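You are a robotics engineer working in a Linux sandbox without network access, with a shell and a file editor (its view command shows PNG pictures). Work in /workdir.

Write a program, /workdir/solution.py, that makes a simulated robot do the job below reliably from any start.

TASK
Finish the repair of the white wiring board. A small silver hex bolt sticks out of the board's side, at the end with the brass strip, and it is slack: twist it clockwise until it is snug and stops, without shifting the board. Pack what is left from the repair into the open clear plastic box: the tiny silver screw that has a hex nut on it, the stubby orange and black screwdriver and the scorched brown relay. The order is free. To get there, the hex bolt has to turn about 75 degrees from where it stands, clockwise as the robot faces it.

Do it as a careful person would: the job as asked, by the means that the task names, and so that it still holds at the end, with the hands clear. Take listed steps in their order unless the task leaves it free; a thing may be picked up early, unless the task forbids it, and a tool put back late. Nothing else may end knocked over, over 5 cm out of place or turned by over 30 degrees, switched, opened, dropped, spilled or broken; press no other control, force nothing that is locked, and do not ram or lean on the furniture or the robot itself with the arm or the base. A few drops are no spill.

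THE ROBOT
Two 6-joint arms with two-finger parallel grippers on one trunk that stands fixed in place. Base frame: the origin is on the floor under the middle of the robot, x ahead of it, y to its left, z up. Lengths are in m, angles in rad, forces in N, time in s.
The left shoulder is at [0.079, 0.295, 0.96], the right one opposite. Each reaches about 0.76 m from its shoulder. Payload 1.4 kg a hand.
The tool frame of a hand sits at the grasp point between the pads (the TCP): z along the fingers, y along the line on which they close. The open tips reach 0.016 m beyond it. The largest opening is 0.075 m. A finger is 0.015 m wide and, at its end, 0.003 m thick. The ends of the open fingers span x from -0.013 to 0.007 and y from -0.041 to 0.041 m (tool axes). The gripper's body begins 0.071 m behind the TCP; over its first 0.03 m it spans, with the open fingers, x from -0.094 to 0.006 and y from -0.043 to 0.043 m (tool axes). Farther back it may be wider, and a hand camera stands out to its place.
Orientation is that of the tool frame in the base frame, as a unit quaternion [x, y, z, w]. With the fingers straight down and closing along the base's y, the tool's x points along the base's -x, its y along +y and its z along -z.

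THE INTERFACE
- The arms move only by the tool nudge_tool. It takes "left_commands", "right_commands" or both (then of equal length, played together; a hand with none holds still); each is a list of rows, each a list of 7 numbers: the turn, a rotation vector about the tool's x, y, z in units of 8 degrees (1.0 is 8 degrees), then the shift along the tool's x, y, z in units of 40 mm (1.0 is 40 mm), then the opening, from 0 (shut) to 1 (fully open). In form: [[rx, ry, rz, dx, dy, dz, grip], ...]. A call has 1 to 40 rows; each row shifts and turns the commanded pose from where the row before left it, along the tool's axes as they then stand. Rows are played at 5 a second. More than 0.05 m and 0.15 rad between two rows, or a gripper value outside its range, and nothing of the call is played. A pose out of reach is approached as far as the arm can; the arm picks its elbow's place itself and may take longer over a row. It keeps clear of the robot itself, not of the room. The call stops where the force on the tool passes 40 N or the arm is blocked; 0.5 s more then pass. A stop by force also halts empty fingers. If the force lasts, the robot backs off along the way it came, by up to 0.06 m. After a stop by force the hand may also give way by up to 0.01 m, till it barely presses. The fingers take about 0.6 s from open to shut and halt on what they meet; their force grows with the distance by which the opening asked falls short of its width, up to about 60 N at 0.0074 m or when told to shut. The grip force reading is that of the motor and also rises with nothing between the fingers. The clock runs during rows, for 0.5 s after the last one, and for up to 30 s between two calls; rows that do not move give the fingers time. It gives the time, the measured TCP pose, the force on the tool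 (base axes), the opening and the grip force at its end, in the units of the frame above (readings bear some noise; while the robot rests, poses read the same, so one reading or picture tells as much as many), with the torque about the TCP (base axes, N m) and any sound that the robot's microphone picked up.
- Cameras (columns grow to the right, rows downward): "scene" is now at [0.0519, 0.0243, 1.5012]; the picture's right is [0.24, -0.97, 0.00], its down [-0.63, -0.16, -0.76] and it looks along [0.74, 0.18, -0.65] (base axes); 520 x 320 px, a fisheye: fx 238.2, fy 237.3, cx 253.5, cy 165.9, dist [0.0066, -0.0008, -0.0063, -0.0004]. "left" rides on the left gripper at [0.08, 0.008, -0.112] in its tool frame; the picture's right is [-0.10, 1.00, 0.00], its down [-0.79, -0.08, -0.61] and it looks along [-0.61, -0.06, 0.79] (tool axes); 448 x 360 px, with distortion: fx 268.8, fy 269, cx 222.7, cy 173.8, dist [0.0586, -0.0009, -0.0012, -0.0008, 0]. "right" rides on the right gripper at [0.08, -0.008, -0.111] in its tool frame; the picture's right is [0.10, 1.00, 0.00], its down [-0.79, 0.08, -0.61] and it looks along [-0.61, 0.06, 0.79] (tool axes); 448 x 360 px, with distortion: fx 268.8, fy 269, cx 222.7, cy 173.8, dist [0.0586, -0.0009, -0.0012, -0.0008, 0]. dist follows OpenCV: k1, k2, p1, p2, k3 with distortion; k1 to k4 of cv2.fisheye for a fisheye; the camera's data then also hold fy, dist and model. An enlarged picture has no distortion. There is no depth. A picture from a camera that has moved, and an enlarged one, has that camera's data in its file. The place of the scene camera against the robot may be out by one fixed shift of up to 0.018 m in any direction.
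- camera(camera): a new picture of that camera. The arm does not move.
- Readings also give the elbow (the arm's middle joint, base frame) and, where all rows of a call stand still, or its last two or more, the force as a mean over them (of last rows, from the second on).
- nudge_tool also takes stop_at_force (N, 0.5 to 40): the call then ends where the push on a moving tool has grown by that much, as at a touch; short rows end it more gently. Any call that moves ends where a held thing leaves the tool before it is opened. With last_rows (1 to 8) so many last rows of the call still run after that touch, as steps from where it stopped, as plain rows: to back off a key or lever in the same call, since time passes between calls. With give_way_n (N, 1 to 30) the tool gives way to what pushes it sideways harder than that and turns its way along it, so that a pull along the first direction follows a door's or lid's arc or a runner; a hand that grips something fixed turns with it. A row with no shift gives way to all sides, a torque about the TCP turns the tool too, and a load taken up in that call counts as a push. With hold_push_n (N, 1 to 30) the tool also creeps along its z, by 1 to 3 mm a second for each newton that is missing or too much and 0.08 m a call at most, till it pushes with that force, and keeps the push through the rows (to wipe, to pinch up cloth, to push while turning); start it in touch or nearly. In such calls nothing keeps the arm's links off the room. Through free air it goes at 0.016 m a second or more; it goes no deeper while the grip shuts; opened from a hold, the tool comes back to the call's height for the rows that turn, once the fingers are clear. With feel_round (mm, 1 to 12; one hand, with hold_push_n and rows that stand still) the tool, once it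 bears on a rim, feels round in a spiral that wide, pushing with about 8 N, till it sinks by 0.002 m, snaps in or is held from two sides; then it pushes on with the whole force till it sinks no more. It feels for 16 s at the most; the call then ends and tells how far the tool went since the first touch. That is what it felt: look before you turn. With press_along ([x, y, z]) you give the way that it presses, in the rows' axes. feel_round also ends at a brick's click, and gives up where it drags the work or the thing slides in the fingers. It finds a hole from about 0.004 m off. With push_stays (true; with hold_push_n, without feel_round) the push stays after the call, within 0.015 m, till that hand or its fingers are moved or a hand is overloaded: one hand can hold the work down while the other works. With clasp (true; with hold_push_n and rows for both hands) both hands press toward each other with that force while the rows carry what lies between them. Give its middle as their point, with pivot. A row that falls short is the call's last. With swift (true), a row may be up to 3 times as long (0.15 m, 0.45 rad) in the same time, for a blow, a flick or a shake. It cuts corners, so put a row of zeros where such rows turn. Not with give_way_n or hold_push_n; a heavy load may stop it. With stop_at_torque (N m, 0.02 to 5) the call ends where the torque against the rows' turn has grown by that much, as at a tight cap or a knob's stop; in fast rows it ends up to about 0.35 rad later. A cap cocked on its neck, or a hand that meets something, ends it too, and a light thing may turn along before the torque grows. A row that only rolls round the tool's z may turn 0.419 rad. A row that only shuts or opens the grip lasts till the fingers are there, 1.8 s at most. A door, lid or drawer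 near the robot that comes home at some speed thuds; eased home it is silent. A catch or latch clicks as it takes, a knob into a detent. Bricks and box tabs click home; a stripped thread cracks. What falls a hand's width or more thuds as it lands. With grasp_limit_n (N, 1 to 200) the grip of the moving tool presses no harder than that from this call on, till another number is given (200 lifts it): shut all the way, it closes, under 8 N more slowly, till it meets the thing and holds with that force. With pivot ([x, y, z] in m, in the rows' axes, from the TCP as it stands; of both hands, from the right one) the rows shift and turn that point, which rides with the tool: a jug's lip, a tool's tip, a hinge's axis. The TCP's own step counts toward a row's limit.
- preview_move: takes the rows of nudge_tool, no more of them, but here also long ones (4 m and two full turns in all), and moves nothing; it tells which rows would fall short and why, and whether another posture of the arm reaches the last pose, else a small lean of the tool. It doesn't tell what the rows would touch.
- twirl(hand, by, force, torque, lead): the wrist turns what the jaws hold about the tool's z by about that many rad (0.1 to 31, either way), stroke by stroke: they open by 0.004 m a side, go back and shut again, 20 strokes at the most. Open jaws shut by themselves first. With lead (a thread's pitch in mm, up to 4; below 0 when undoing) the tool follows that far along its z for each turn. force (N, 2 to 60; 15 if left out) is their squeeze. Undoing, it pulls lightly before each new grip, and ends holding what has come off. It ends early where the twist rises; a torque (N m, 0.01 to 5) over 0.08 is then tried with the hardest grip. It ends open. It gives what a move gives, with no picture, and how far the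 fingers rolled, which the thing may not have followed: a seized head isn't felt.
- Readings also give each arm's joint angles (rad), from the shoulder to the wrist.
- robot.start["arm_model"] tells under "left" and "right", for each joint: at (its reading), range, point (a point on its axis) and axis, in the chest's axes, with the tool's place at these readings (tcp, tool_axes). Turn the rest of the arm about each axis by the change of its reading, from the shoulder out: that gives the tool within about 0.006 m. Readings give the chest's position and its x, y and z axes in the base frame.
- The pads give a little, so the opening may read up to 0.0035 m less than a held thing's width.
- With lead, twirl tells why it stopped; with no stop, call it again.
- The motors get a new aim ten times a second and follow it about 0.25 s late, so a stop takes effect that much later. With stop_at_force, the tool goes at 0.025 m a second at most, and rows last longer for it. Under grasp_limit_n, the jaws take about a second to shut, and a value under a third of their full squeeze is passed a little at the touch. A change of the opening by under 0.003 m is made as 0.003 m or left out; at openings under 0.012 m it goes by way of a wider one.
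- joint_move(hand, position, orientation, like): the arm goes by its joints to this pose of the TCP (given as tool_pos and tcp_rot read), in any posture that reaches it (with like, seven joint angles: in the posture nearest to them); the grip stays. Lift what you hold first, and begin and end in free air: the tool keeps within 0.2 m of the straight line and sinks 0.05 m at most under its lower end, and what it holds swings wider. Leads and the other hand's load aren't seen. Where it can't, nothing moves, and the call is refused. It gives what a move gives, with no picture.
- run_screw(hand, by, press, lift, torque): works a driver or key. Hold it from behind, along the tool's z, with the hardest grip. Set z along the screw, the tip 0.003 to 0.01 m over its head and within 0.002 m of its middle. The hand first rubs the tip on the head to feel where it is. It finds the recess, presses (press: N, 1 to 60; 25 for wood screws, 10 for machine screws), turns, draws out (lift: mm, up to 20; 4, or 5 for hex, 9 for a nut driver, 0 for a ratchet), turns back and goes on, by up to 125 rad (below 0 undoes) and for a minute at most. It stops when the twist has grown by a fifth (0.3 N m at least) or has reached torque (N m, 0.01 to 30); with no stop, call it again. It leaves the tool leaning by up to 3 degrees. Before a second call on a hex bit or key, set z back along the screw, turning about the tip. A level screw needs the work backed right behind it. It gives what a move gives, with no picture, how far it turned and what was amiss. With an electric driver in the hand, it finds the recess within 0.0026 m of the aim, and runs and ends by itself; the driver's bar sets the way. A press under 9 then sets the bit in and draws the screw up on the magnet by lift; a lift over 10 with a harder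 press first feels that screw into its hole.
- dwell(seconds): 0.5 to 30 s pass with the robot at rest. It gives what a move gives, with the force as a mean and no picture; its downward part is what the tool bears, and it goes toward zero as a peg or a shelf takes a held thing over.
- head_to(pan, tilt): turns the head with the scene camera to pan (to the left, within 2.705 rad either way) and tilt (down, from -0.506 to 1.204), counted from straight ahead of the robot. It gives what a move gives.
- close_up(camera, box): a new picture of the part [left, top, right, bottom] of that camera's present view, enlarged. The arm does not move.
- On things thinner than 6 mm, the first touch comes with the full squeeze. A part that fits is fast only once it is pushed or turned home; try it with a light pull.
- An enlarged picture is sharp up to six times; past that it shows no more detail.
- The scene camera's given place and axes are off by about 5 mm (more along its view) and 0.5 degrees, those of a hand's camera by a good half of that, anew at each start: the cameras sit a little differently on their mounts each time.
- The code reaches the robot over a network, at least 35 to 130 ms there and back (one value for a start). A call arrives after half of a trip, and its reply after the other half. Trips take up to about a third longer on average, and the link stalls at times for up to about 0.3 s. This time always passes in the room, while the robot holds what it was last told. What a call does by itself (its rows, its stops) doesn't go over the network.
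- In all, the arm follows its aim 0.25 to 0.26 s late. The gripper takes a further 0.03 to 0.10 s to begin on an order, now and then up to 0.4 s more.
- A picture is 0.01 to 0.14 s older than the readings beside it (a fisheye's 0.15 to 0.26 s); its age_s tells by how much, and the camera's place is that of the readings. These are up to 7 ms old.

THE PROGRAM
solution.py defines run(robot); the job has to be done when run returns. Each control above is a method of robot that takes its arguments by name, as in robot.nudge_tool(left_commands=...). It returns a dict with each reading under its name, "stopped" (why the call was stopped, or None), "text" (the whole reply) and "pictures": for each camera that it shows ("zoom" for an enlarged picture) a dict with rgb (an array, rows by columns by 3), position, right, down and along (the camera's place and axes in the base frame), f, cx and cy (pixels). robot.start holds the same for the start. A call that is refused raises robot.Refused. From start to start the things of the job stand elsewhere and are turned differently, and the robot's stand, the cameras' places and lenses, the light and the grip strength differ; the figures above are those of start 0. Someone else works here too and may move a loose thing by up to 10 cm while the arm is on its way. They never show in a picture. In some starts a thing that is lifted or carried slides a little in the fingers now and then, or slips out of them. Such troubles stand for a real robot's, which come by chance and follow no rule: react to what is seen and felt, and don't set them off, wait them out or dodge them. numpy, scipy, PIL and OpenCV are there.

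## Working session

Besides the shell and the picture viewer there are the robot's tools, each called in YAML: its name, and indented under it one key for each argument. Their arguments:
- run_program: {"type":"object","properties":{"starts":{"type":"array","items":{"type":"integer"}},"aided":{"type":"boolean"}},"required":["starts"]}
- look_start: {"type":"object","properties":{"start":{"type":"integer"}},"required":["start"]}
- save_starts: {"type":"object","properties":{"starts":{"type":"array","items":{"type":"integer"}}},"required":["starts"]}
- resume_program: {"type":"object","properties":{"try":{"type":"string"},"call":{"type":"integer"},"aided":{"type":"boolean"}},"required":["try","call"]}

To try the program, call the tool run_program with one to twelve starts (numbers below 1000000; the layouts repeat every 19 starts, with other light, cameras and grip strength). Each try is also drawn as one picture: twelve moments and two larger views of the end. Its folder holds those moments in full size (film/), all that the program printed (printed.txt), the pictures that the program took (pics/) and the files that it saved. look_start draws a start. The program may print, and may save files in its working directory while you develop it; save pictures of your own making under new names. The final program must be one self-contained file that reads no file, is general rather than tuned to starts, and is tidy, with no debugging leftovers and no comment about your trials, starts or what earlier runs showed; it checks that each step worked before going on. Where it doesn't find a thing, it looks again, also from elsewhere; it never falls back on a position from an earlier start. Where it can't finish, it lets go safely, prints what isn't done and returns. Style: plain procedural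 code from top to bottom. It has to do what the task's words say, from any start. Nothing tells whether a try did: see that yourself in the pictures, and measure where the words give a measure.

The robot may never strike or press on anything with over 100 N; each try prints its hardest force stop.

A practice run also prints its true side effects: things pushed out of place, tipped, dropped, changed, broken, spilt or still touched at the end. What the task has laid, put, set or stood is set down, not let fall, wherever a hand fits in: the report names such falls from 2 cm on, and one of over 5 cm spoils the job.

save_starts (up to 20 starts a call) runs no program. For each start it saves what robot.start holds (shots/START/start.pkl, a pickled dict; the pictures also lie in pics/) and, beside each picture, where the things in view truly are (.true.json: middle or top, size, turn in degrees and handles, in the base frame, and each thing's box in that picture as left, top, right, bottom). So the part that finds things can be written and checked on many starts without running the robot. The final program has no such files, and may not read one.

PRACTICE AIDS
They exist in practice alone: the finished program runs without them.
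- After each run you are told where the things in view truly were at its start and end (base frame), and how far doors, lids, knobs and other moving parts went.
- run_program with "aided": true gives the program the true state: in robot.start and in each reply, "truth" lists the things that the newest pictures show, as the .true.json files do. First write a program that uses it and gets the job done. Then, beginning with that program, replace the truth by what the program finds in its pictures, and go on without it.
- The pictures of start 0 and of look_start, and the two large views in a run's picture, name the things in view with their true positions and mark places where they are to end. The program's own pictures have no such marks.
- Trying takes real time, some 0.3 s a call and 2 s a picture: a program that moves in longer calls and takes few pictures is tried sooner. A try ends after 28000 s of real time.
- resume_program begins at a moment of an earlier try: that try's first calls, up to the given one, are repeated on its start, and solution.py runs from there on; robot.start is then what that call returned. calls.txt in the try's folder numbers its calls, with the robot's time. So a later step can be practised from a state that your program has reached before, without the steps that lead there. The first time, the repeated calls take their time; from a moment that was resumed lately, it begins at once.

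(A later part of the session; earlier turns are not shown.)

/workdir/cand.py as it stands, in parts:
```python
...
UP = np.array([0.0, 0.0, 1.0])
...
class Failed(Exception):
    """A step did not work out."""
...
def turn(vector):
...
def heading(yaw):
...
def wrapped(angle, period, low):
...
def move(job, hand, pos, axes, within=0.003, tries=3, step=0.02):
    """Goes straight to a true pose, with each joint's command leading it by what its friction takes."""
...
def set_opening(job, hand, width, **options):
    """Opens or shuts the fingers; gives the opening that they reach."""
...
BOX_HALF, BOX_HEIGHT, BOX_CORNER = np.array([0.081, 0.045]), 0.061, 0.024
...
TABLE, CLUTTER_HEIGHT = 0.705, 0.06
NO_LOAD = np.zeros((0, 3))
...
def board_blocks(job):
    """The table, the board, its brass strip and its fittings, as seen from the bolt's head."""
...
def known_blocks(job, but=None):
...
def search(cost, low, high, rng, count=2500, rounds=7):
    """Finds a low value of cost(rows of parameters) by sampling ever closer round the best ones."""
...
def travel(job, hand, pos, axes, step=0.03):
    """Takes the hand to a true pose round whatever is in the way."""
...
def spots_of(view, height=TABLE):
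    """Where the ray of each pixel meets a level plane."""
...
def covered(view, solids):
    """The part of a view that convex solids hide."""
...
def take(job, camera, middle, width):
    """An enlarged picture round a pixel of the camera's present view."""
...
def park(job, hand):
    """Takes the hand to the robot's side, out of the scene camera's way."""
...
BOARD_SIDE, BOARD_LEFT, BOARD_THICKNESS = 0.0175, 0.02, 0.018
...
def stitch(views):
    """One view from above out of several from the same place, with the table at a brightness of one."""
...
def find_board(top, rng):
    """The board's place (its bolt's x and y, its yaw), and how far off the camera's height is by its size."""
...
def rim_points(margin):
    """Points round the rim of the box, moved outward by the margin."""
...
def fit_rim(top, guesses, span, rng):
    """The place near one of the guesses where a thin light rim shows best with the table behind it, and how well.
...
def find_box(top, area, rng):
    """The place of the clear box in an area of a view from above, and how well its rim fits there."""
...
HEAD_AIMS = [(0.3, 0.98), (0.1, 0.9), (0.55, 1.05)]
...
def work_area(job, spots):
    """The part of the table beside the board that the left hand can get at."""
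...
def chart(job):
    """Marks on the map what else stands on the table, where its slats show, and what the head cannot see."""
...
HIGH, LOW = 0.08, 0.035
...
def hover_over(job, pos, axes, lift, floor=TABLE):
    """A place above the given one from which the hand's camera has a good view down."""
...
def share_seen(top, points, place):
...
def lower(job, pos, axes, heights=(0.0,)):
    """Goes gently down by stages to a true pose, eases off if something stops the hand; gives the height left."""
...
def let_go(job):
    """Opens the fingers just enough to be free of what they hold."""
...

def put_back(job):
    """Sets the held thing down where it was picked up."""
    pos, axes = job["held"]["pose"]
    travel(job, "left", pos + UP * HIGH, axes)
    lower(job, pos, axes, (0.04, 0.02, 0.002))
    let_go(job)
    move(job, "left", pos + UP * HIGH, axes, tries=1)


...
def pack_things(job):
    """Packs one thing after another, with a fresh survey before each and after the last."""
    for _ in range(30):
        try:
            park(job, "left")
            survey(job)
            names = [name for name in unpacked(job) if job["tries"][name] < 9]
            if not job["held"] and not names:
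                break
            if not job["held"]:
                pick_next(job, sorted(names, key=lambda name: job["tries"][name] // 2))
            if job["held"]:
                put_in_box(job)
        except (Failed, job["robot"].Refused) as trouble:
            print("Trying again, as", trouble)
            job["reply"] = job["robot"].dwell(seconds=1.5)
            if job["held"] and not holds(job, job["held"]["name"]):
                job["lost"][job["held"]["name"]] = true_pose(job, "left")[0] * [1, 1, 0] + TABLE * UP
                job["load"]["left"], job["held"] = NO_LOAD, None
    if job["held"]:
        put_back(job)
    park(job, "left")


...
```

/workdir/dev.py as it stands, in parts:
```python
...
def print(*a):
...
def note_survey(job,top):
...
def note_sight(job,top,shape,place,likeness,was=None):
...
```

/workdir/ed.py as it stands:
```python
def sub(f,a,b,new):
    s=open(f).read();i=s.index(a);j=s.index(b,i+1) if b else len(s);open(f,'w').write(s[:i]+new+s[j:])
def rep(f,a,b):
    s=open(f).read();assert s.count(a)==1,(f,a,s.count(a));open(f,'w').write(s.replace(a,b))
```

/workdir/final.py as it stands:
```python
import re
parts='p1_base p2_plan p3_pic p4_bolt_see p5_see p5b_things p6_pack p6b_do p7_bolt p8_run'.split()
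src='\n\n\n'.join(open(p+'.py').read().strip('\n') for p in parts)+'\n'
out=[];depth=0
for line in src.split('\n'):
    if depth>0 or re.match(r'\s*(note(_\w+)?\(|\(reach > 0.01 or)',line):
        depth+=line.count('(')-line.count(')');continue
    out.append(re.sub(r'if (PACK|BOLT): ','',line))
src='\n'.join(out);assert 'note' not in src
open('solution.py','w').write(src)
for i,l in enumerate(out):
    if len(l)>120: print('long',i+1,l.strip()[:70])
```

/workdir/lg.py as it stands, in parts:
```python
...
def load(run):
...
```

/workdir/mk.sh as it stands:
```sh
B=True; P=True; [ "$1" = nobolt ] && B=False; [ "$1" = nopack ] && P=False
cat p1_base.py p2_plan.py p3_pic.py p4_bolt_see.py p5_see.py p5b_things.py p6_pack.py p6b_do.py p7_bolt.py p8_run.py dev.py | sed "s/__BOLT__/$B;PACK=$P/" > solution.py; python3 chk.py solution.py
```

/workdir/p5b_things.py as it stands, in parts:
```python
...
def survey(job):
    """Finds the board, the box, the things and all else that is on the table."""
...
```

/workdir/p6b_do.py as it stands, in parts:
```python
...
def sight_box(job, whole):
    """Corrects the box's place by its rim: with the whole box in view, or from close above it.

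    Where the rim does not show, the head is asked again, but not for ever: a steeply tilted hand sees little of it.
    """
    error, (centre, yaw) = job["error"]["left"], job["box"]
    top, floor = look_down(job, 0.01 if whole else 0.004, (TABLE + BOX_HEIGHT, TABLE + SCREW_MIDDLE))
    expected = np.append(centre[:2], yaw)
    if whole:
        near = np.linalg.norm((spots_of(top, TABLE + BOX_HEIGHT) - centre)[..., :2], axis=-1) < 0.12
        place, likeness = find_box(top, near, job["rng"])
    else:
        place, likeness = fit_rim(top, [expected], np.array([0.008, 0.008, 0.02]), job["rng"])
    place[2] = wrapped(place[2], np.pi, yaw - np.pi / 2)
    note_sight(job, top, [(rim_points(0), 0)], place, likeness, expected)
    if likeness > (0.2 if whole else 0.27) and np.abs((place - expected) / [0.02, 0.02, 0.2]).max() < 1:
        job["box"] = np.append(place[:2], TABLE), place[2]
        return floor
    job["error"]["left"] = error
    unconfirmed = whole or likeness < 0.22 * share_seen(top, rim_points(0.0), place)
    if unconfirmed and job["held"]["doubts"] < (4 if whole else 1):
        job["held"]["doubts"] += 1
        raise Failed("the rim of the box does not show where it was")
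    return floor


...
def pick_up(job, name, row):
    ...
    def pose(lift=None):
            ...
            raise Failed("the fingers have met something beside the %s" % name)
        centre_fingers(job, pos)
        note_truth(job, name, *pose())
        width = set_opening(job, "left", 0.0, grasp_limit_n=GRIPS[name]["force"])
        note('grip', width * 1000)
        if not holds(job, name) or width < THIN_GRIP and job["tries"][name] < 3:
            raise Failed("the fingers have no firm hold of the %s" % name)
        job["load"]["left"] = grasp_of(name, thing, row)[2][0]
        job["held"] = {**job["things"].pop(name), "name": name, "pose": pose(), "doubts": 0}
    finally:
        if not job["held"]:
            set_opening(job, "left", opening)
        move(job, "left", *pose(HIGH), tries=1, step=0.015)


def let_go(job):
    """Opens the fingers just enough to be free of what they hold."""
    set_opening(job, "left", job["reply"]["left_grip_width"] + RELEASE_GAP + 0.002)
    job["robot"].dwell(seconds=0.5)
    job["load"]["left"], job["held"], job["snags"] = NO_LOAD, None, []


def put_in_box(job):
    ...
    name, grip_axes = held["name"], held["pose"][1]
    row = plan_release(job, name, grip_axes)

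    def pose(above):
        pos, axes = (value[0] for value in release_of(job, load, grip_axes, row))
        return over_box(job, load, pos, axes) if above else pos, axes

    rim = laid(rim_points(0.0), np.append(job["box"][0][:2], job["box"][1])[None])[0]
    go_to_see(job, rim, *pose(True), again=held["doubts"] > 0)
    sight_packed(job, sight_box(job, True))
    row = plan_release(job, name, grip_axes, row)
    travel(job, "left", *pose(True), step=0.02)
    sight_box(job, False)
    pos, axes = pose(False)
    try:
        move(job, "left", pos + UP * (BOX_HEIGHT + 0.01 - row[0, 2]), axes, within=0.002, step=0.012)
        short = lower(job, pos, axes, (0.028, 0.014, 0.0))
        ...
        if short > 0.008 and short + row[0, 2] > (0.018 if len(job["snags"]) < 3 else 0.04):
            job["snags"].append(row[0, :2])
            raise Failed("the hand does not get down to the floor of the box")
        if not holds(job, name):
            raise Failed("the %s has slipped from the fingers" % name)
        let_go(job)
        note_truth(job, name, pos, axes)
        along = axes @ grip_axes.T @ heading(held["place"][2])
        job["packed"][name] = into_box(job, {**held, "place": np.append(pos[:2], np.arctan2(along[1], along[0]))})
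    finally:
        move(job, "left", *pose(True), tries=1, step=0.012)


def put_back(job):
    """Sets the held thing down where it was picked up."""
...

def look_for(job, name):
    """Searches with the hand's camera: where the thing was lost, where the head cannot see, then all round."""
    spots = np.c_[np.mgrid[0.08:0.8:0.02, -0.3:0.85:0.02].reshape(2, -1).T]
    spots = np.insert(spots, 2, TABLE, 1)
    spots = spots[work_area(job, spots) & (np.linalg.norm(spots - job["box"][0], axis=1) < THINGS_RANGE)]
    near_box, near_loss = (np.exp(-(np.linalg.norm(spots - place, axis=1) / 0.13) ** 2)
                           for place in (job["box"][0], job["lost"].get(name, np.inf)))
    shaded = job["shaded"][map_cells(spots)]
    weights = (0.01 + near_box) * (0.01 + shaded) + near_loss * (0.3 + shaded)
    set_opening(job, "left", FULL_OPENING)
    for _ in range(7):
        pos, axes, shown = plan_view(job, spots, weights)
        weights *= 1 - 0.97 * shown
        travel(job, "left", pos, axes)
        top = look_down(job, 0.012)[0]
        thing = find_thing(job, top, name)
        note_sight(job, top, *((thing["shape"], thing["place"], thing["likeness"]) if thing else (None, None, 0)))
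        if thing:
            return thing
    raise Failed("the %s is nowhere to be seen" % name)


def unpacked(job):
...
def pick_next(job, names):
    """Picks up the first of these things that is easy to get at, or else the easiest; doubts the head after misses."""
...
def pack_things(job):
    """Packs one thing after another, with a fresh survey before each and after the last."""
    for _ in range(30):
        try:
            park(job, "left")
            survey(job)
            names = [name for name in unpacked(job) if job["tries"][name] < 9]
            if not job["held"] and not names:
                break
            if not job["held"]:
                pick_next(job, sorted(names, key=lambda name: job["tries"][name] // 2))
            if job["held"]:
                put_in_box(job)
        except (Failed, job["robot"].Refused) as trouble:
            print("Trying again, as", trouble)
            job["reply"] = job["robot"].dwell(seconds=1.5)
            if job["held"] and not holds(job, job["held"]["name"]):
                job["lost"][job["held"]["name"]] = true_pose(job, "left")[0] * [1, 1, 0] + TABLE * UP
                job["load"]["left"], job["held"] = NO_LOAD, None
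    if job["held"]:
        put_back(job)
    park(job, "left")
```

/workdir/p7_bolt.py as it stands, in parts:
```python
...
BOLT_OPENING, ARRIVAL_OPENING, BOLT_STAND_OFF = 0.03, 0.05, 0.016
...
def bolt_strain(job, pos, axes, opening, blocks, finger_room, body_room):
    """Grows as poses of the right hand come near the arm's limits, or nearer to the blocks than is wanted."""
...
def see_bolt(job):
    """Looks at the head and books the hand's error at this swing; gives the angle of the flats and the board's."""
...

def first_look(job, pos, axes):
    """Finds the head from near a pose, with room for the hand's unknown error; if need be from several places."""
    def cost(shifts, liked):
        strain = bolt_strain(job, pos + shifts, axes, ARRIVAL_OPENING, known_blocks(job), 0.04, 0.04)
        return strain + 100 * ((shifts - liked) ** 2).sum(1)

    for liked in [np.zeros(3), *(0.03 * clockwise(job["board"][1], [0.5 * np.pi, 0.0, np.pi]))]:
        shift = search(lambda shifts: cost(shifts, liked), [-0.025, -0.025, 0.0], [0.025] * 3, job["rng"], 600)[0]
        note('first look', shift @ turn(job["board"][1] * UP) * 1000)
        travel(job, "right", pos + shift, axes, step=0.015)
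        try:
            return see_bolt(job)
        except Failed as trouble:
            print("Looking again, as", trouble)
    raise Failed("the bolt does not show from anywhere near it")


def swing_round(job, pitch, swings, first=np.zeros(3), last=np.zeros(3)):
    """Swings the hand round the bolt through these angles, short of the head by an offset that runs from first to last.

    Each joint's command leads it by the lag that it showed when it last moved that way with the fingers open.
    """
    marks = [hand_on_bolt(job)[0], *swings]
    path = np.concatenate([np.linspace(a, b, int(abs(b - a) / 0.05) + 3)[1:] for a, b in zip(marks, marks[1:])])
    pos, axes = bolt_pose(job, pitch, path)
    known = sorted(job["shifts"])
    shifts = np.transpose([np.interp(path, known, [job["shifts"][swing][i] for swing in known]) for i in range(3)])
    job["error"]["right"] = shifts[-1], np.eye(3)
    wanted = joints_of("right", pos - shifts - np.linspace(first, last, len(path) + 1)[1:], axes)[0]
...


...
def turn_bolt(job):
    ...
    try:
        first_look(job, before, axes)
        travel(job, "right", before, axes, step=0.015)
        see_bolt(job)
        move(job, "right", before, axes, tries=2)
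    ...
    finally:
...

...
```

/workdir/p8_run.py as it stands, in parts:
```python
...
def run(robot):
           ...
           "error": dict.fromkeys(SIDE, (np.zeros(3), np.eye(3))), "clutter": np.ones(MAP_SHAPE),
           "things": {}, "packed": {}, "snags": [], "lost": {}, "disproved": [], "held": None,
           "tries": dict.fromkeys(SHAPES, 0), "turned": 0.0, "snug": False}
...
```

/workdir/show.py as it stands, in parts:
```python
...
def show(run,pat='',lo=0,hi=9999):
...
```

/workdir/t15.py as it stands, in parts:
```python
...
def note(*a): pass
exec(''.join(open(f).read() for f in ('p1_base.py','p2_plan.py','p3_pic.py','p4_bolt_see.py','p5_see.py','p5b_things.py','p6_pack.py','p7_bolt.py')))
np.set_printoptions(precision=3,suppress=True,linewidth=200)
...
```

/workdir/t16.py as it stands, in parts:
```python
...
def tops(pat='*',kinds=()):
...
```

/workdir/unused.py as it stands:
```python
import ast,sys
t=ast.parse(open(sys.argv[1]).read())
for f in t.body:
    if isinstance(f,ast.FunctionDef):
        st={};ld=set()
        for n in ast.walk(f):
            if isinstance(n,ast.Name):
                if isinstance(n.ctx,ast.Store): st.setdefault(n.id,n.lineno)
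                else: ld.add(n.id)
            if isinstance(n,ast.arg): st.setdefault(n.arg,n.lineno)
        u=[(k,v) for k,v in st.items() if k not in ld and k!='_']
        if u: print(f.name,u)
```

```bash
cd /workdir && python3 - <<'E'
from ed import *
f='p7_bolt.py'
sub(f,'def first_look(','def swing_round(','''def first_look(job, pos, axes):
    """Finds the head from behind a pose, with room for the hand's unknown error.

    As a finger may hide the head, each further look is from another place and with another opening.
    """
    def cost(shifts, liked):
        strain = bolt_strain(job, pos + shifts, axes, ARRIVAL_OPENING, known_blocks(job), 0.04, 0.04)
        return strain + 600 * ((shifts - liked) ** 2).sum(1)

    for aside, opening in ((0.0, ARRIVAL_OPENING), (0.01, 0.02), (0.025, ARRIVAL_OPENING), (-0.02, 0.04)):
        liked = aside * axes[:, 1] - 0.02 * heading(job["board"][1])
        shift = search(lambda shifts: cost(shifts, liked), [-0.025, -0.025, -0.01], [0.025] * 3, job["rng"], 600)[0]
        note('first look', shift @ turn(job["board"][1] * UP) * 1000)
        set_opening(job, "right", opening)
        travel(job, "right", pos + shift, axes, step=0.015)
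        try:
            return see_bolt(job)
        except Failed as trouble:
            print("Looking again, as", trouble)
    raise Failed("the bolt does not show from anywhere near it")


''')
rep(f,'''        first_look(job, before, axes)
''','''        first_look(job, before, axes)
        set_opening(job, "right", ARRIVAL_OPENING)
''')
E
python3 final.py; cp solution.py cand.py; cp clean_v1.py solution.py; ls shots/0 shots/0/pics; python3 -c "
import json;d=json.load(open('/workdir/shots/0/pics/000_scene.true.json'));print(type(d));print((d if isinstance(d,list) else d['things'])[:2])"; head -c 900 t15.py
```

```text
shots/0:
pics
start.pkl

shots/0/pics:
000_left.json
000_left.png
000_left.true.json
000_right.json
000_right.png
000_right.true.json
000_scene.json
000_scene.png
000_scene.true.json
<class 'dict'>
[{'name': 'hex bolt', 'centre': [0.332, -0.153, 0.714], 'moves': 'turns', 'axis': [-1.0, 0.02, 0.0], 'pivot': [0.342, -0.153, 0.714], 'now': 75.0, 'shut_open': [0.0, 1800.0]}, {'name': 'spare screw with nut', 'centre': [0.503, 0.115, 0.712], 'size': [0.01, 0.01, 0.014], 'yaw': 46.0, 'tilt': 1, 'foot_top_z': [0.705, 0.719]}]
import pickle,time,sys,json,glob
def note(*a): pass
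exec(''.join(open(f).read() for f in ('p1_base.py','p2_plan.py','p3_pic.py','p4_bolt_see.py','p5_see.py','p5b_things.py','p6_pack.py','p7_bolt.py')))
np.set_printoptions(precision=3,suppress=True,linewidth=200)
from t4 import true_things
N={'screwdriver':'stubby screwdriver','relay':'scorched relay','screw':'spare screw with nut'}
EXTRA={10:{'screwdriver':(0.27,0.54,50),'screw':(0.16,0.46,0)},14:{'screwdriver':(0.22,0.6,10),'screw':(0.14,0.5,0)},15:{'screwdriver':(0.21,0.55,-65),'screw':(0.17,0.45,0)},9:{'screw':(0.215,0.39,0)}}
def mkjob(s,rng):
    T=true_things(s);b=T.get('hex bolt',{'axis':[-.7,-.7,0],'centre':[0.53,-0.2,0.714]});u=-np.array(b['axis']);yaw=np.arctan2(u[1],u[0]);H=np.array(b['centre'])-0.007*heading(yaw)
    t=T['lidded parts box']
    job={'board':(H,yaw),'error':{h:(np.zeros(3),np.eye(3)) for h in SIDE},'clutter':n
```

```bash
cd /workdir && ls -la runs/*/tops.pkl | awk '{print $5,$9}'; head -20 t16.py
```

```text
123730864 runs/023_start206/tops.pkl
105212753 runs/023_start210/tops.pkl
117807976 runs/023_start211/tops.pkl
145513461 runs/023_start230/tops.pkl
126400111 runs/025_start302/tops.pkl
111512767 runs/025_start304/tops.pkl
122927734 runs/025_start305/tops.pkl
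111689394 runs/025_start306/tops.pkl
import pickle,sys,glob,time
def note(*a): pass
exec(''.join(open(f).read() for f in ('p1_base.py','p2_plan.py','p3_pic.py','p4_bolt_see.py','p5_see.py','p5b_things.py','p6_pack.py')))
np.set_printoptions(precision=2,suppress=True,linewidth=200)
from lg import save
def tops(pat='*',kinds=()):
    for f in sorted(glob.glob('runs/%s/tops.pkl'%pat)):
        for kind,i,top,job,x in pickle.load(open(f,'rb')):
            if kinds and kind not in kinds: continue
            if top['rgb'].ndim==1:
                rgb=np.maximum(np.exp((cv2.imdecode(top['rgb'],1).astype(np.float32)-89)/64)-0.25,0)
                top={**top,'rgb':rgb,'seen':np.unpackbits(top['seen'])[:rgb[...,0].size].reshape(rgb.shape[:2])>0}
            yield f[5:-9],kind,i,{**top,'rgb':top['rgb'].astype(np.float32)},job,x
def crop(top,p,polys,h=60,txt=''):
    c=project(top,np.array(p));o=cv2.resize(cv2.getRectSubPix(np.clip(top['rgb']**0.8*62,0,255).astype(np.uint8),(2*h,2*h),tuple(map(float,c))),(200,200),interpolation=cv2.INTER_CUBIC)
    for P in polys: cv2.polylines(o,[cv2.convexHull((((project(top,P)-c)*100/h+99.5)*16).astype(np.int32))],True,(0,255,0),1,cv2.LINE_AA,4)
    o=o[::-1,::-1].copy();cv2.putText(o,txt,(2,12),0,.42,(255,255,0));return o
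```

```bash
cd /workdir && cat > t51.py <<'E'
exec(open('t16.py').read())
rng=np.random.default_rng(0);last=None;D=[]
for run,kind,i,top,job,x in tops('02[35]*',('sight',)):
    if x[0] is None or len(x[0])!=1 or len(x[0][0][0])!=70: continue
    whole=last!=(run,True) or i-li>4;last=(run,whole);li=i
    exp=np.append(job['box'][0][:2],job['box'][1])
    m={**top,'seen':top['seen']&~covered(top,map(corners_of,board_blocks(job)[1:]))}
    near=np.linalg.norm((spots_of(top,TABLE+BOX_HEIGHT)-job['box'][0])[...,:2],axis=-1)<0.12
    a=fit_rim(top,[exp]*3,np.array([0.015,0.015,0.1]),rng);b=find_box(top,near,rng);c=find_box(m,near,rng)
    wrong=[fit_rim(top,[exp+np.r_[d*heading(t)[:2],0]]*2,np.array([0.015,0.015,0.1]),rng)[1] for d in(.04,.07) for t in exp[2]+np.arange(4)*np.pi/2]
    f=lambda r:'%.2f %s'%(r[1],np.round(np.r_[(r[0]-exp)[:2]*1000,np.degrees(wrapped(r[0][2]-exp[2],np.pi,-np.pi/2))]).astype(int))
    print(run[4:],i,'W' if whole else 'c',job['held']['name'][-5:],'seen %.2f'%share_seen(top,rim_points(0),exp),'| at',f(a),'| wide',f(b),'| masked',f(c),'| wrong %.2f'%max(wrong),flush=True)
E
python3 t51.py
```

```text
Traceback (most recent call last):
  File "/workdir/t51.py", line 12, in <module>
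    print(run[4:],i,'W' if whole else 'c',job['held']['name'][-5:],'seen %.2f'%share_seen(top,rim_points(0),exp),'| at',f(a),'| wide',f(b),'| masked',f(c),'| wrong %.2f'%max(wrong),flush=True)
                                                                               ^^^^^^^^^^
NameError: name 'share_seen' is not defined
```

```bash
cd /workdir && sed -i "1a exec(open('p6b_do.py').read())" t51.py && python3 t51.py
```

```text
start206 42 W river seen 0.84 | at 0.42 [-2 -5  0] | wide 0.41 [-2 -4  0] | masked 0.41 [-2 -4  0] | wrong 0.21
start206 44 c river seen 0.31 | at 0.15 [ 5 -5 -4] | wide 0.09 [ 27 -82 -33] | masked 0.12 [1 3 3] | wrong 0.14
start206 79 W relay seen 1.00 | at 0.50 [ 0 -1  1] | wide 0.50 [ 0 -1  1] | masked 0.50 [ 0 -2  1] | wrong 0.21
start206 81 c relay seen 0.68 | at 0.31 [ -1 -11  -5] | wide 0.27 [14 -5 -2] | masked 0.18 [-6  0  1] | wrong 0.19
start206 147 W screw seen 1.00 | at 0.45 [-5  2  0] | wide 0.43 [-5  2  0] | masked 0.43 [-5  2  0] | wrong 0.23
start206 149 c screw seen 0.62 | at 0.27 [1 1 0] | wide 0.26 [1 1 0] | masked 0.16 [-2  6 11] | wrong 0.15
start210 39 W river seen 0.67 | at 0.34 [ 0 -5  1] | wide 0.31 [ 1 -6 -2] | masked 0.31 [ 1 -6 -2] | wrong 0.19
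start210 41 c river seen 0.47 | at 0.25 [-9  3  3] | wide 0.15 [  -5 -115  -16] | masked 0.15 [-17  62  13] | wrong 0.22
start210 75 W relay seen 0.78 | at 0.58 [2 7 3] | wide 0.59 [2 7 3] | masked 0.52 [2 8 3] | wrong 0.22
start210 77 c relay seen 0.67 | at 0.45 [ 1  0 -1] | wide 0.44 [ 1 -1 -3] | masked 0.33 [ 1 -3 -4] | wrong 0.11
start210 111 W screw seen 1.00 | at 0.69 [1 2 1] | wide 0.68 [1 2 1] | masked 0.68 [1 2 1] | wrong 0.32
start210 113 c screw seen 0.64 | at 0.44 [-3 -1  0] | wide 0.42 [-2 -1  0] | masked 0.42 [-2 -1  0] | wrong 0.30
start211 60 W river seen 0.69 | at 0.48 [-1  2 -2] | wide 0.48 [-1  2 -2] | masked 0.48 [-1  2 -2] | wrong 0.32
start211 62 c river seen 0.46 | at 0.33 [-3 13 -2] | wide 0.34 [-3 13 -2] | masked 0.34 [-3 13 -3] | wrong 0.22
start211 94 W relay seen 0.79 | at 0.53 [1 1 1] | wide 0.52 [1 1 1] | masked 0.37 [1 1 1] | wrong 0.32
start211 96 c relay seen 0.66 | at 0.40 [ 3  1 -1] | wide 0.40 [ 3  1 -1] | masked 0.32 [ 2 -1  0] | wrong 0.28
start211 131 W screw seen 0.76 | at 0.61 [0 2 0] | wide 0.61 [-1  1 -1] | masked 0.46 [0 3 0] | wrong 0.37
start211 133 c screw seen 0.59 | at 0.51 [2 1 1] | wide 0.51 [5 1 2] | masked 0.30 [5 2 1] | wrong 0.40
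start230 38 W river seen 0.64 | at 0.42 [-1 -7 -1] | wide 0.43 [-1 -7 -1] | masked 0.43 [-1 -7 -1] | wrong 0.34
start230 40 c river seen 0.40 | at 0.13 [15  6  0] | wide 0.13 [43 -1 -1] | masked 0.13 [42 -1  0] | wrong 0.14
start230 75 W relay seen 0.73 | at 0.42 [1 1 3] | wide 0.41 [1 1 2] | masked 0.32 [1 0 2] | wrong 0.30
start230 77 c relay seen 0.47 | at 0.31 [-6 -8 -4] | wide 0.20 [-33 -87  -5] | masked 0.15 [19 51 10] | wrong 0.29
start230 115 W screw seen 0.74 | at 0.58 [-1  2 -1] | wide 0.58 [-1  2 -1] | masked 0.35 [ 0  2 -1] | wrong 0.35
start230 117 c screw seen 0.57 | at 0.39 [ 3 -4  0] | wide 0.39 [ 3 -4  0] | masked 0.23 [4 2 9] | wrong 0.27
start230 140 W screw seen 0.85 | at 0.15 [0 1 4] | wide 0.38 [40 -9  2] | masked 0.39 [40 -9  2] | wrong 0.39
start230 154 W screw seen 0.87 | at 0.64 [ 1  1 -1] | wide 0.63 [ 1  1 -1] | masked 0.47 [ 1  1 -1] | wrong 0.35
start230 156 c screw seen 0.77 | at 0.53 [-1  1 -1] | wide 0.52 [-1  1 -1] | masked 0.43 [-2  1 -1] | wrong 0.26
start302 58 W river seen 0.86 | at 0.67 [-2 -1  1] | wide 0.66 [-2 -1  1] | masked 0.63 [ 0 -2  0] | wrong 0.38
start302 60 c river seen 0.59 | at 0.42 [ 1  1 -1] | wide 0.41 [ 1  1 -1] | masked 0.37 [ 2  1 -1] | wrong 0.23
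start302 94 W relay seen 0.80 | at 0.52 [-7 11  0] | wide 0.52 [-7 11  0] | masked 0.45 [-7 10 -1] | wrong 0.16
start302 96 c relay seen 0.84 | at 0.46 [2 2 0] | wide 0.45 [2 2 0] | masked 0.41 [ 2  1 -1] | wrong 0.16
start302 126 W screw seen 0.86 | at 0.65 [-4  2  0] | wide 0.65 [-4  2  0] | masked 0.52 [-3  0 -2] | wrong 0.38
start302 128 c screw seen 0.51 | at 0.33 [ 1  0 -1] | wide 0.33 [ 1  0 -1] | masked 0.23 [ 0  0 -4] | wrong 0.21
start304 40 W river seen 0.50 | at 0.37 [-2 -3 -1] | wide 0.36 [-2 -3 -1] | masked 0.36 [-2 -3 -1] | wrong 0.24
start304 42 c river seen 0.39 | at 0.31 [ 2  3 -1] | wide 0.28 [2 0 4] | masked 0.28 [2 0 4] | wrong 0.28
start304 73 W relay seen 0.83 | at 0.59 [0 2 1] | wide 0.58 [0 2 1] | masked 0.53 [0 2 1] | wrong 0.26
start304 75 c relay seen 0.65 | at 0.36 [ 1 -3 -2] | wide 0.36 [ 1 -3 -2] | masked 0.26 [ 1 -3 -2] | wrong 0.13
start304 115 W screw seen 0.93 | at 0.60 [1 2 0] | wide 0.60 [ 1  2 -1] | masked 0.52 [0 1 1] | wrong 0.26
start304 117 c screw seen 0.87 | at 0.57 [-1 -1  1] | wide 0.56 [-1 -1  1] | masked 0.54 [-1 -2  1] | wrong 0.20
start305 35 W river seen 0.59 | at 0.27 [-1 -1 -1] | wide 0.25 [   9 -114  -39] | masked 0.20 [-36  33  82] | wrong 0.12
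start305 49 W river seen 0.58 | at 0.32 [-1  1  0] | wide 0.31 [-1  1  0] | masked 0.31 [-1  1  0] | wrong 0.20
start305 51 c river seen 0.44 | at 0.24 [0 0 1] | wide 0.15 [-11  56  17] | masked 0.15 [18 67 15] | wrong 0.18
start305 86 W relay seen 0.81 | at 0.55 [0 1 2] | wide 0.55 [0 1 2] | masked 0.46 [0 0 1] | wrong 0.21
start305 88 c relay seen 0.69 | at 0.32 [ 0 -1 -4] | wide 0.32 [ 0 -1 -4] | masked 0.26 [ 0 -4 -6] | wrong 0.11
start305 124 W screw seen 1.00 | at 0.54 [ 1  1 -1] | wide 0.53 [1 1 0] | masked 0.53 [1 1 0] | wrong 0.25
start305 126 c screw seen 0.61 | at 0.35 [-2 -2  2] | wide 0.33 [-5 -2  2] | masked 0.31 [-8 -1  1] | wrong 0.27
start306 38 W river seen 0.81 | at 0.49 [0 3 1] | wide 0.48 [0 3 1] | masked 0.25 [  2  10 -12] | wrong 0.21
start306 40 c river seen 0.38 | at 0.16 [-8  0  1] | wide 0.14 [ 50 -24  -3] | masked 0.10 [64 62 -3] | wrong 0.13
start306 75 W relay seen 0.97 | at 0.67 [0 2 2] | wide 0.66 [0 2 2] | masked 0.44 [0 1 1] | wrong 0.29
start306 77 c relay seen 0.70 | at 0.32 [3 0 0] | wide 0.33 [ 30 -91   1] | masked 0.17 [2 2 5] | wrong 0.21
start306 115 W screw seen 0.87 | at 0.65 [1 3 0] | wide 0.64 [1 3 0] | masked 0.46 [ 1  3 -1] | wrong 0.20
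start306 117 c screw seen 0.60 | at 0.24 [ 4  8 -1] | wide 0.20 [-39 -37 -48] | masked 0.09 [  0  67 -11] | wrong 0.16
```

```bash
cd /workdir && sed -n '/^def map_table/,/^def chart/p' p5b_things.py && python3 - <<'E'
from ed import *
f='p6b_do.py'
sub(f,'''    if whole:
        near = np.linalg''','''        job["box"] = np.append(place[:2], TABLE), place[2]''','''    span, least = np.array([0.008, 0.008, 0.02]), 0.27
    if whole:
        near = np.linalg.norm((spots_of(top, TABLE + BOX_HEIGHT) - centre)[..., :2], axis=-1) < 0.12
        span, least = np.array([0.018, 0.018, 0.1]), max(find_box(top, near, job["rng"])[1] - 0.07, 0.2)
    place, likeness = fit_rim(top, [expected] * 3, span, job["rng"])
    note_sight(job, top, [(rim_points(0), 0)], place, likeness, expected)
    if likeness > least:
''')
rep(f,'''    if unconfirmed and job["held"]["doubts"] < (4 if whole else 1):
        job["held"]["doubts"] += 1
''','''    if unconfirmed and job["doubts"] < (3 if whole else 1):
        job["doubts"] += 1
''')
rep(f,''', "pose": pose(), "doubts": 0}''',''', "pose": pose()}''')
rep(f,'''again=held["doubts"] > 0''','''again=job["doubts"] > 0''')
rep(f,'''    job["load"]["left"], job["held"], job["snags"] = NO_LOAD, None, []
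''','''    job["load"]["left"], job["held"] = NO_LOAD, None
''')
rep(f,'''np.arctan2(along[1], along[0]))})
''','''np.arctan2(along[1], along[0]))})
        job["snags"], job["doubts"] = [], 0
''')
rep(f,'def look_for(job, name):','''def look_for_box(job):
    """Holds the thing over the place where it lay while the head looks for the box; sets it down if the arm hides that."""
    pos, axes = job["held"]["pose"]
    travel(job, "left", hover_over(job, pos, axes, LOW), axes)
    if not place_box(job, head_view(job), 0.75):
        put_back(job)


def look_for(job, name):''')
sub(f,'''            park(job, "left")
            survey(job)''','''            if job["held"]:
                put_in_box''','''            if job["held"]:
                look_for_box(job)
            else:
                park(job, "left")
                survey(job)
                names = [name for name in unpacked(job) if job["tries"][name] < 9]
                if not names:
                    break
                pick_next(job, sorted(names, key=lambda name: job["tries"][name] // 2))
''')
rep(f,'''"""Holds the thing over the place where it lay while the head looks for the box; sets it down if the arm hides that."""''','''"""Holds the thing where it lay while the head looks for the box; sets it down if the box does not show."""''')
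rep('p8_run.py','''"disproved": [], "held": None,''','''"disproved": [], "doubts": 0, "held": None,''')
E
```

```text
def map_table(job):
    """The table from above with the board's and the box's places, turning the head elsewhere if need be."""
    for pan, tilt in sorted(HEAD_AIMS, key=lambda aim: aim != job["head"]):
        if job["head"] != (pan, tilt):
            job["robot"].head_to(pan=pan, tilt=tilt)
            job["head"] = pan, tilt
        views = [take(job, "scene", (x, y), 100) for y in (110, 200) for x in (130, 220, 310, 400)]
        try:
            if "eye lift" not in job:
                job["eye lift"] = find_board(stitch(views), job["rng"])[1]
            top = stitch([{**view, "pos": view["pos"] + job["eye lift"] * UP} for view in views])
            place = find_board(top, job["rng"])[0]
        except Failed:
            continue
        job["board"] = np.append(place[:2], TABLE + BOARD_THICKNESS / 2), place[2]
        place, likeness = find_box(top, work_area(job, spots_of(top)), job["rng"])
        note('survey', job["eye lift"] * 1000, np.r_[job["board"][0][:2] * 1000, np.degrees(job["board"][1])], 'box', place * [1000, 1000, 57.3], likeness)
        if likeness > 0.6:
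            yaw = wrapped(place[2], np.pi, job["box"][1] - np.pi / 2) if "box" in job else place[2]
            job["box"] = np.append(place[:2], TABLE), yaw
            return top
    raise Failed("the head's camera does not show both the wiring board and the clear box")


def chart(job):
```

```bash
cd /workdir && python3 - <<'E'
from ed import *
f='p5b_things.py'
sub(f,'def map_table(job):','def chart(job):','''def head_view(job):
    """The table from above, out of enlarged pictures from the head; the board's size gives the camera's height."""
    views = [take(job, "scene", (x, y), 100) for y in (110, 200) for x in (130, 220, 310, 400)]
    if "eye lift" not in job:
        job["eye lift"] = find_board(stitch(views), job["rng"])[1]
    return stitch([{**view, "pos": view["pos"] + job["eye lift"] * UP} for view in views])


def place_box(job, top, least):
    """Books the box's place if the head's view shows it well enough, not far from where it last stood."""
    area = work_area(job, spots_of(top))
    if "box" in job:
        area &= np.linalg.norm((spots_of(top, TABLE + BOX_HEIGHT) - job["box"][0])[..., :2], axis=-1) < 0.2
    place, likeness = find_box(top, area, job["rng"])
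    note('survey', job["eye lift"] * 1000, np.r_[job["board"][0][:2] * 1000, np.degrees(job["board"][1])], 'box', place * [1000, 1000, 57.3], likeness)
    if likeness > least:
        yaw = wrapped(place[2], np.pi, job["box"][1] - np.pi / 2) if "box" in job else place[2]
        job["box"] = np.append(place[:2], TABLE), yaw
    return likeness > least


def map_table(job):
    """The table from above with the board's and the box's places, turning the head elsewhere if need be."""
    for pan, tilt in sorted(HEAD_AIMS, key=lambda aim: aim != job["head"]):
        if job["head"] != (pan, tilt):
            job["robot"].head_to(pan=pan, tilt=tilt)
            job["head"] = pan, tilt
        try:
            top = head_view(job)
            place = find_board(top, job["rng"])[0]
        except Failed:
            continue
        job["board"] = np.append(place[:2], TABLE + BOARD_THICKNESS / 2), place[2]
        if place_box(job, top, 0.6):
            return top
    raise Failed("the head's camera does not show both the wiring board and the clear box")


''')
f='p6b_do.py'
rep(f,''', "pose": pose()}''',''', "pose": pose(), "error": job["error"]["left"]}''')
sub(f,'def put_back(job):','def look_for(job, name):','''def carry_back(job):
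    """Takes the held thing back to just above the place where it was picked up."""
    (pos, axes), job["error"]["left"] = job["held"]["pose"], job["held"]["error"]
    travel(job, "left", hover_over(job, pos, axes, LOW), axes, step=0.025)


def put_back(job):
    """Sets the held thing down where it was picked up."""
    pos, axes = job["held"]["pose"]
    lower(job, pos, axes, (0.02, 0.01, 0.002))
    let_go(job)
    move(job, "left", hover_over(job, pos, axes, HIGH), axes, tries=1, step=0.015)


''')
rep(f,'''                look_for_box(job)
''','''                carry_back(job)
                if not place_box(job, head_view(job), 0.75):
                    put_back(job)
''')
rep(f,'''    if job["held"]:
        put_back(job)
    park''','''    if job["held"]:
        carry_back(job)
        put_back(job)
    park''')
rep(f,'''    """Packs one thing after another, with a fresh survey before each and after the last."""''','''    """Packs one thing after another, with a fresh survey before each and after the last.

    A thing that could not be put in stays low over the table while the head looks for the box again.
    """''')
E
python3 final.py; python3 chk.py solution.py; python3 unused.py solution.py; cp solution.py cand.py; sed -n '/^def pack_things/,/^# ---/p' solution.py
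# dev test: force one rim doubt for each thing, and one put_back for the relay
sh mk.sh; cat >> solution.py <<'E'
_sight_box=sight_box;FORCED=set()
def sight_box(job,whole):
    n=job['held']['name']
    if whole and n not in FORCED:
        FORCED.add(n);job['doubts']+=1;raise Failed('(test) rim doubted with the '+n)
    return _sight_box(job,whole)
_place_box=place_box
def place_box(job,top,least):
    ok=_place_box(job,top,least)
    if job['held']:
        note_survey(job,top)
        if job['held']['name']=='relay' and 'pb' not in FORCED: FORCED.add('pb');return False
    return ok
E
rm -f runs/023*/tops.pkl runs/023*/log.pkl
```

```text
unused ['screw_shape'] 1736 lines
def pack_things(job):
    """Packs one thing after another, with a fresh survey before each and after the last.

    A thing that could not be put in stays low over the table while the head looks for the box again.
    """
    for _ in range(30):
        try:
            if job["held"]:
                carry_back(job)
                if not place_box(job, head_view(job), 0.75):
                    put_back(job)
            else:
                park(job, "left")
                survey(job)
                names = [name for name in unpacked(job) if job["tries"][name] < 9]
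                if not names:
                    break
                pick_next(job, sorted(names, key=lambda name: job["tries"][name] // 2))
            if job["held"]:
                put_in_box(job)
        except (Failed, job["robot"].Refused) as trouble:
            print("Trying again, as", trouble)
            job["reply"] = job["robot"].dwell(seconds=1.5)
            if job["held"] and not holds(job, job["held"]["name"]):
                job["lost"][job["held"]["name"]] = true_pose(job, "left")[0] * [1, 1, 0] + TABLE * UP
                job["load"]["left"], job["held"] = NO_LOAD, None
    if job["held"]:
        carry_back(job)
        put_back(job)
    park(job, "left")


# ---------------------------------------------------------------- the bolt
unused ['NM', 'VERB', 'screw_shape', 'tag'] 1829 lines
```

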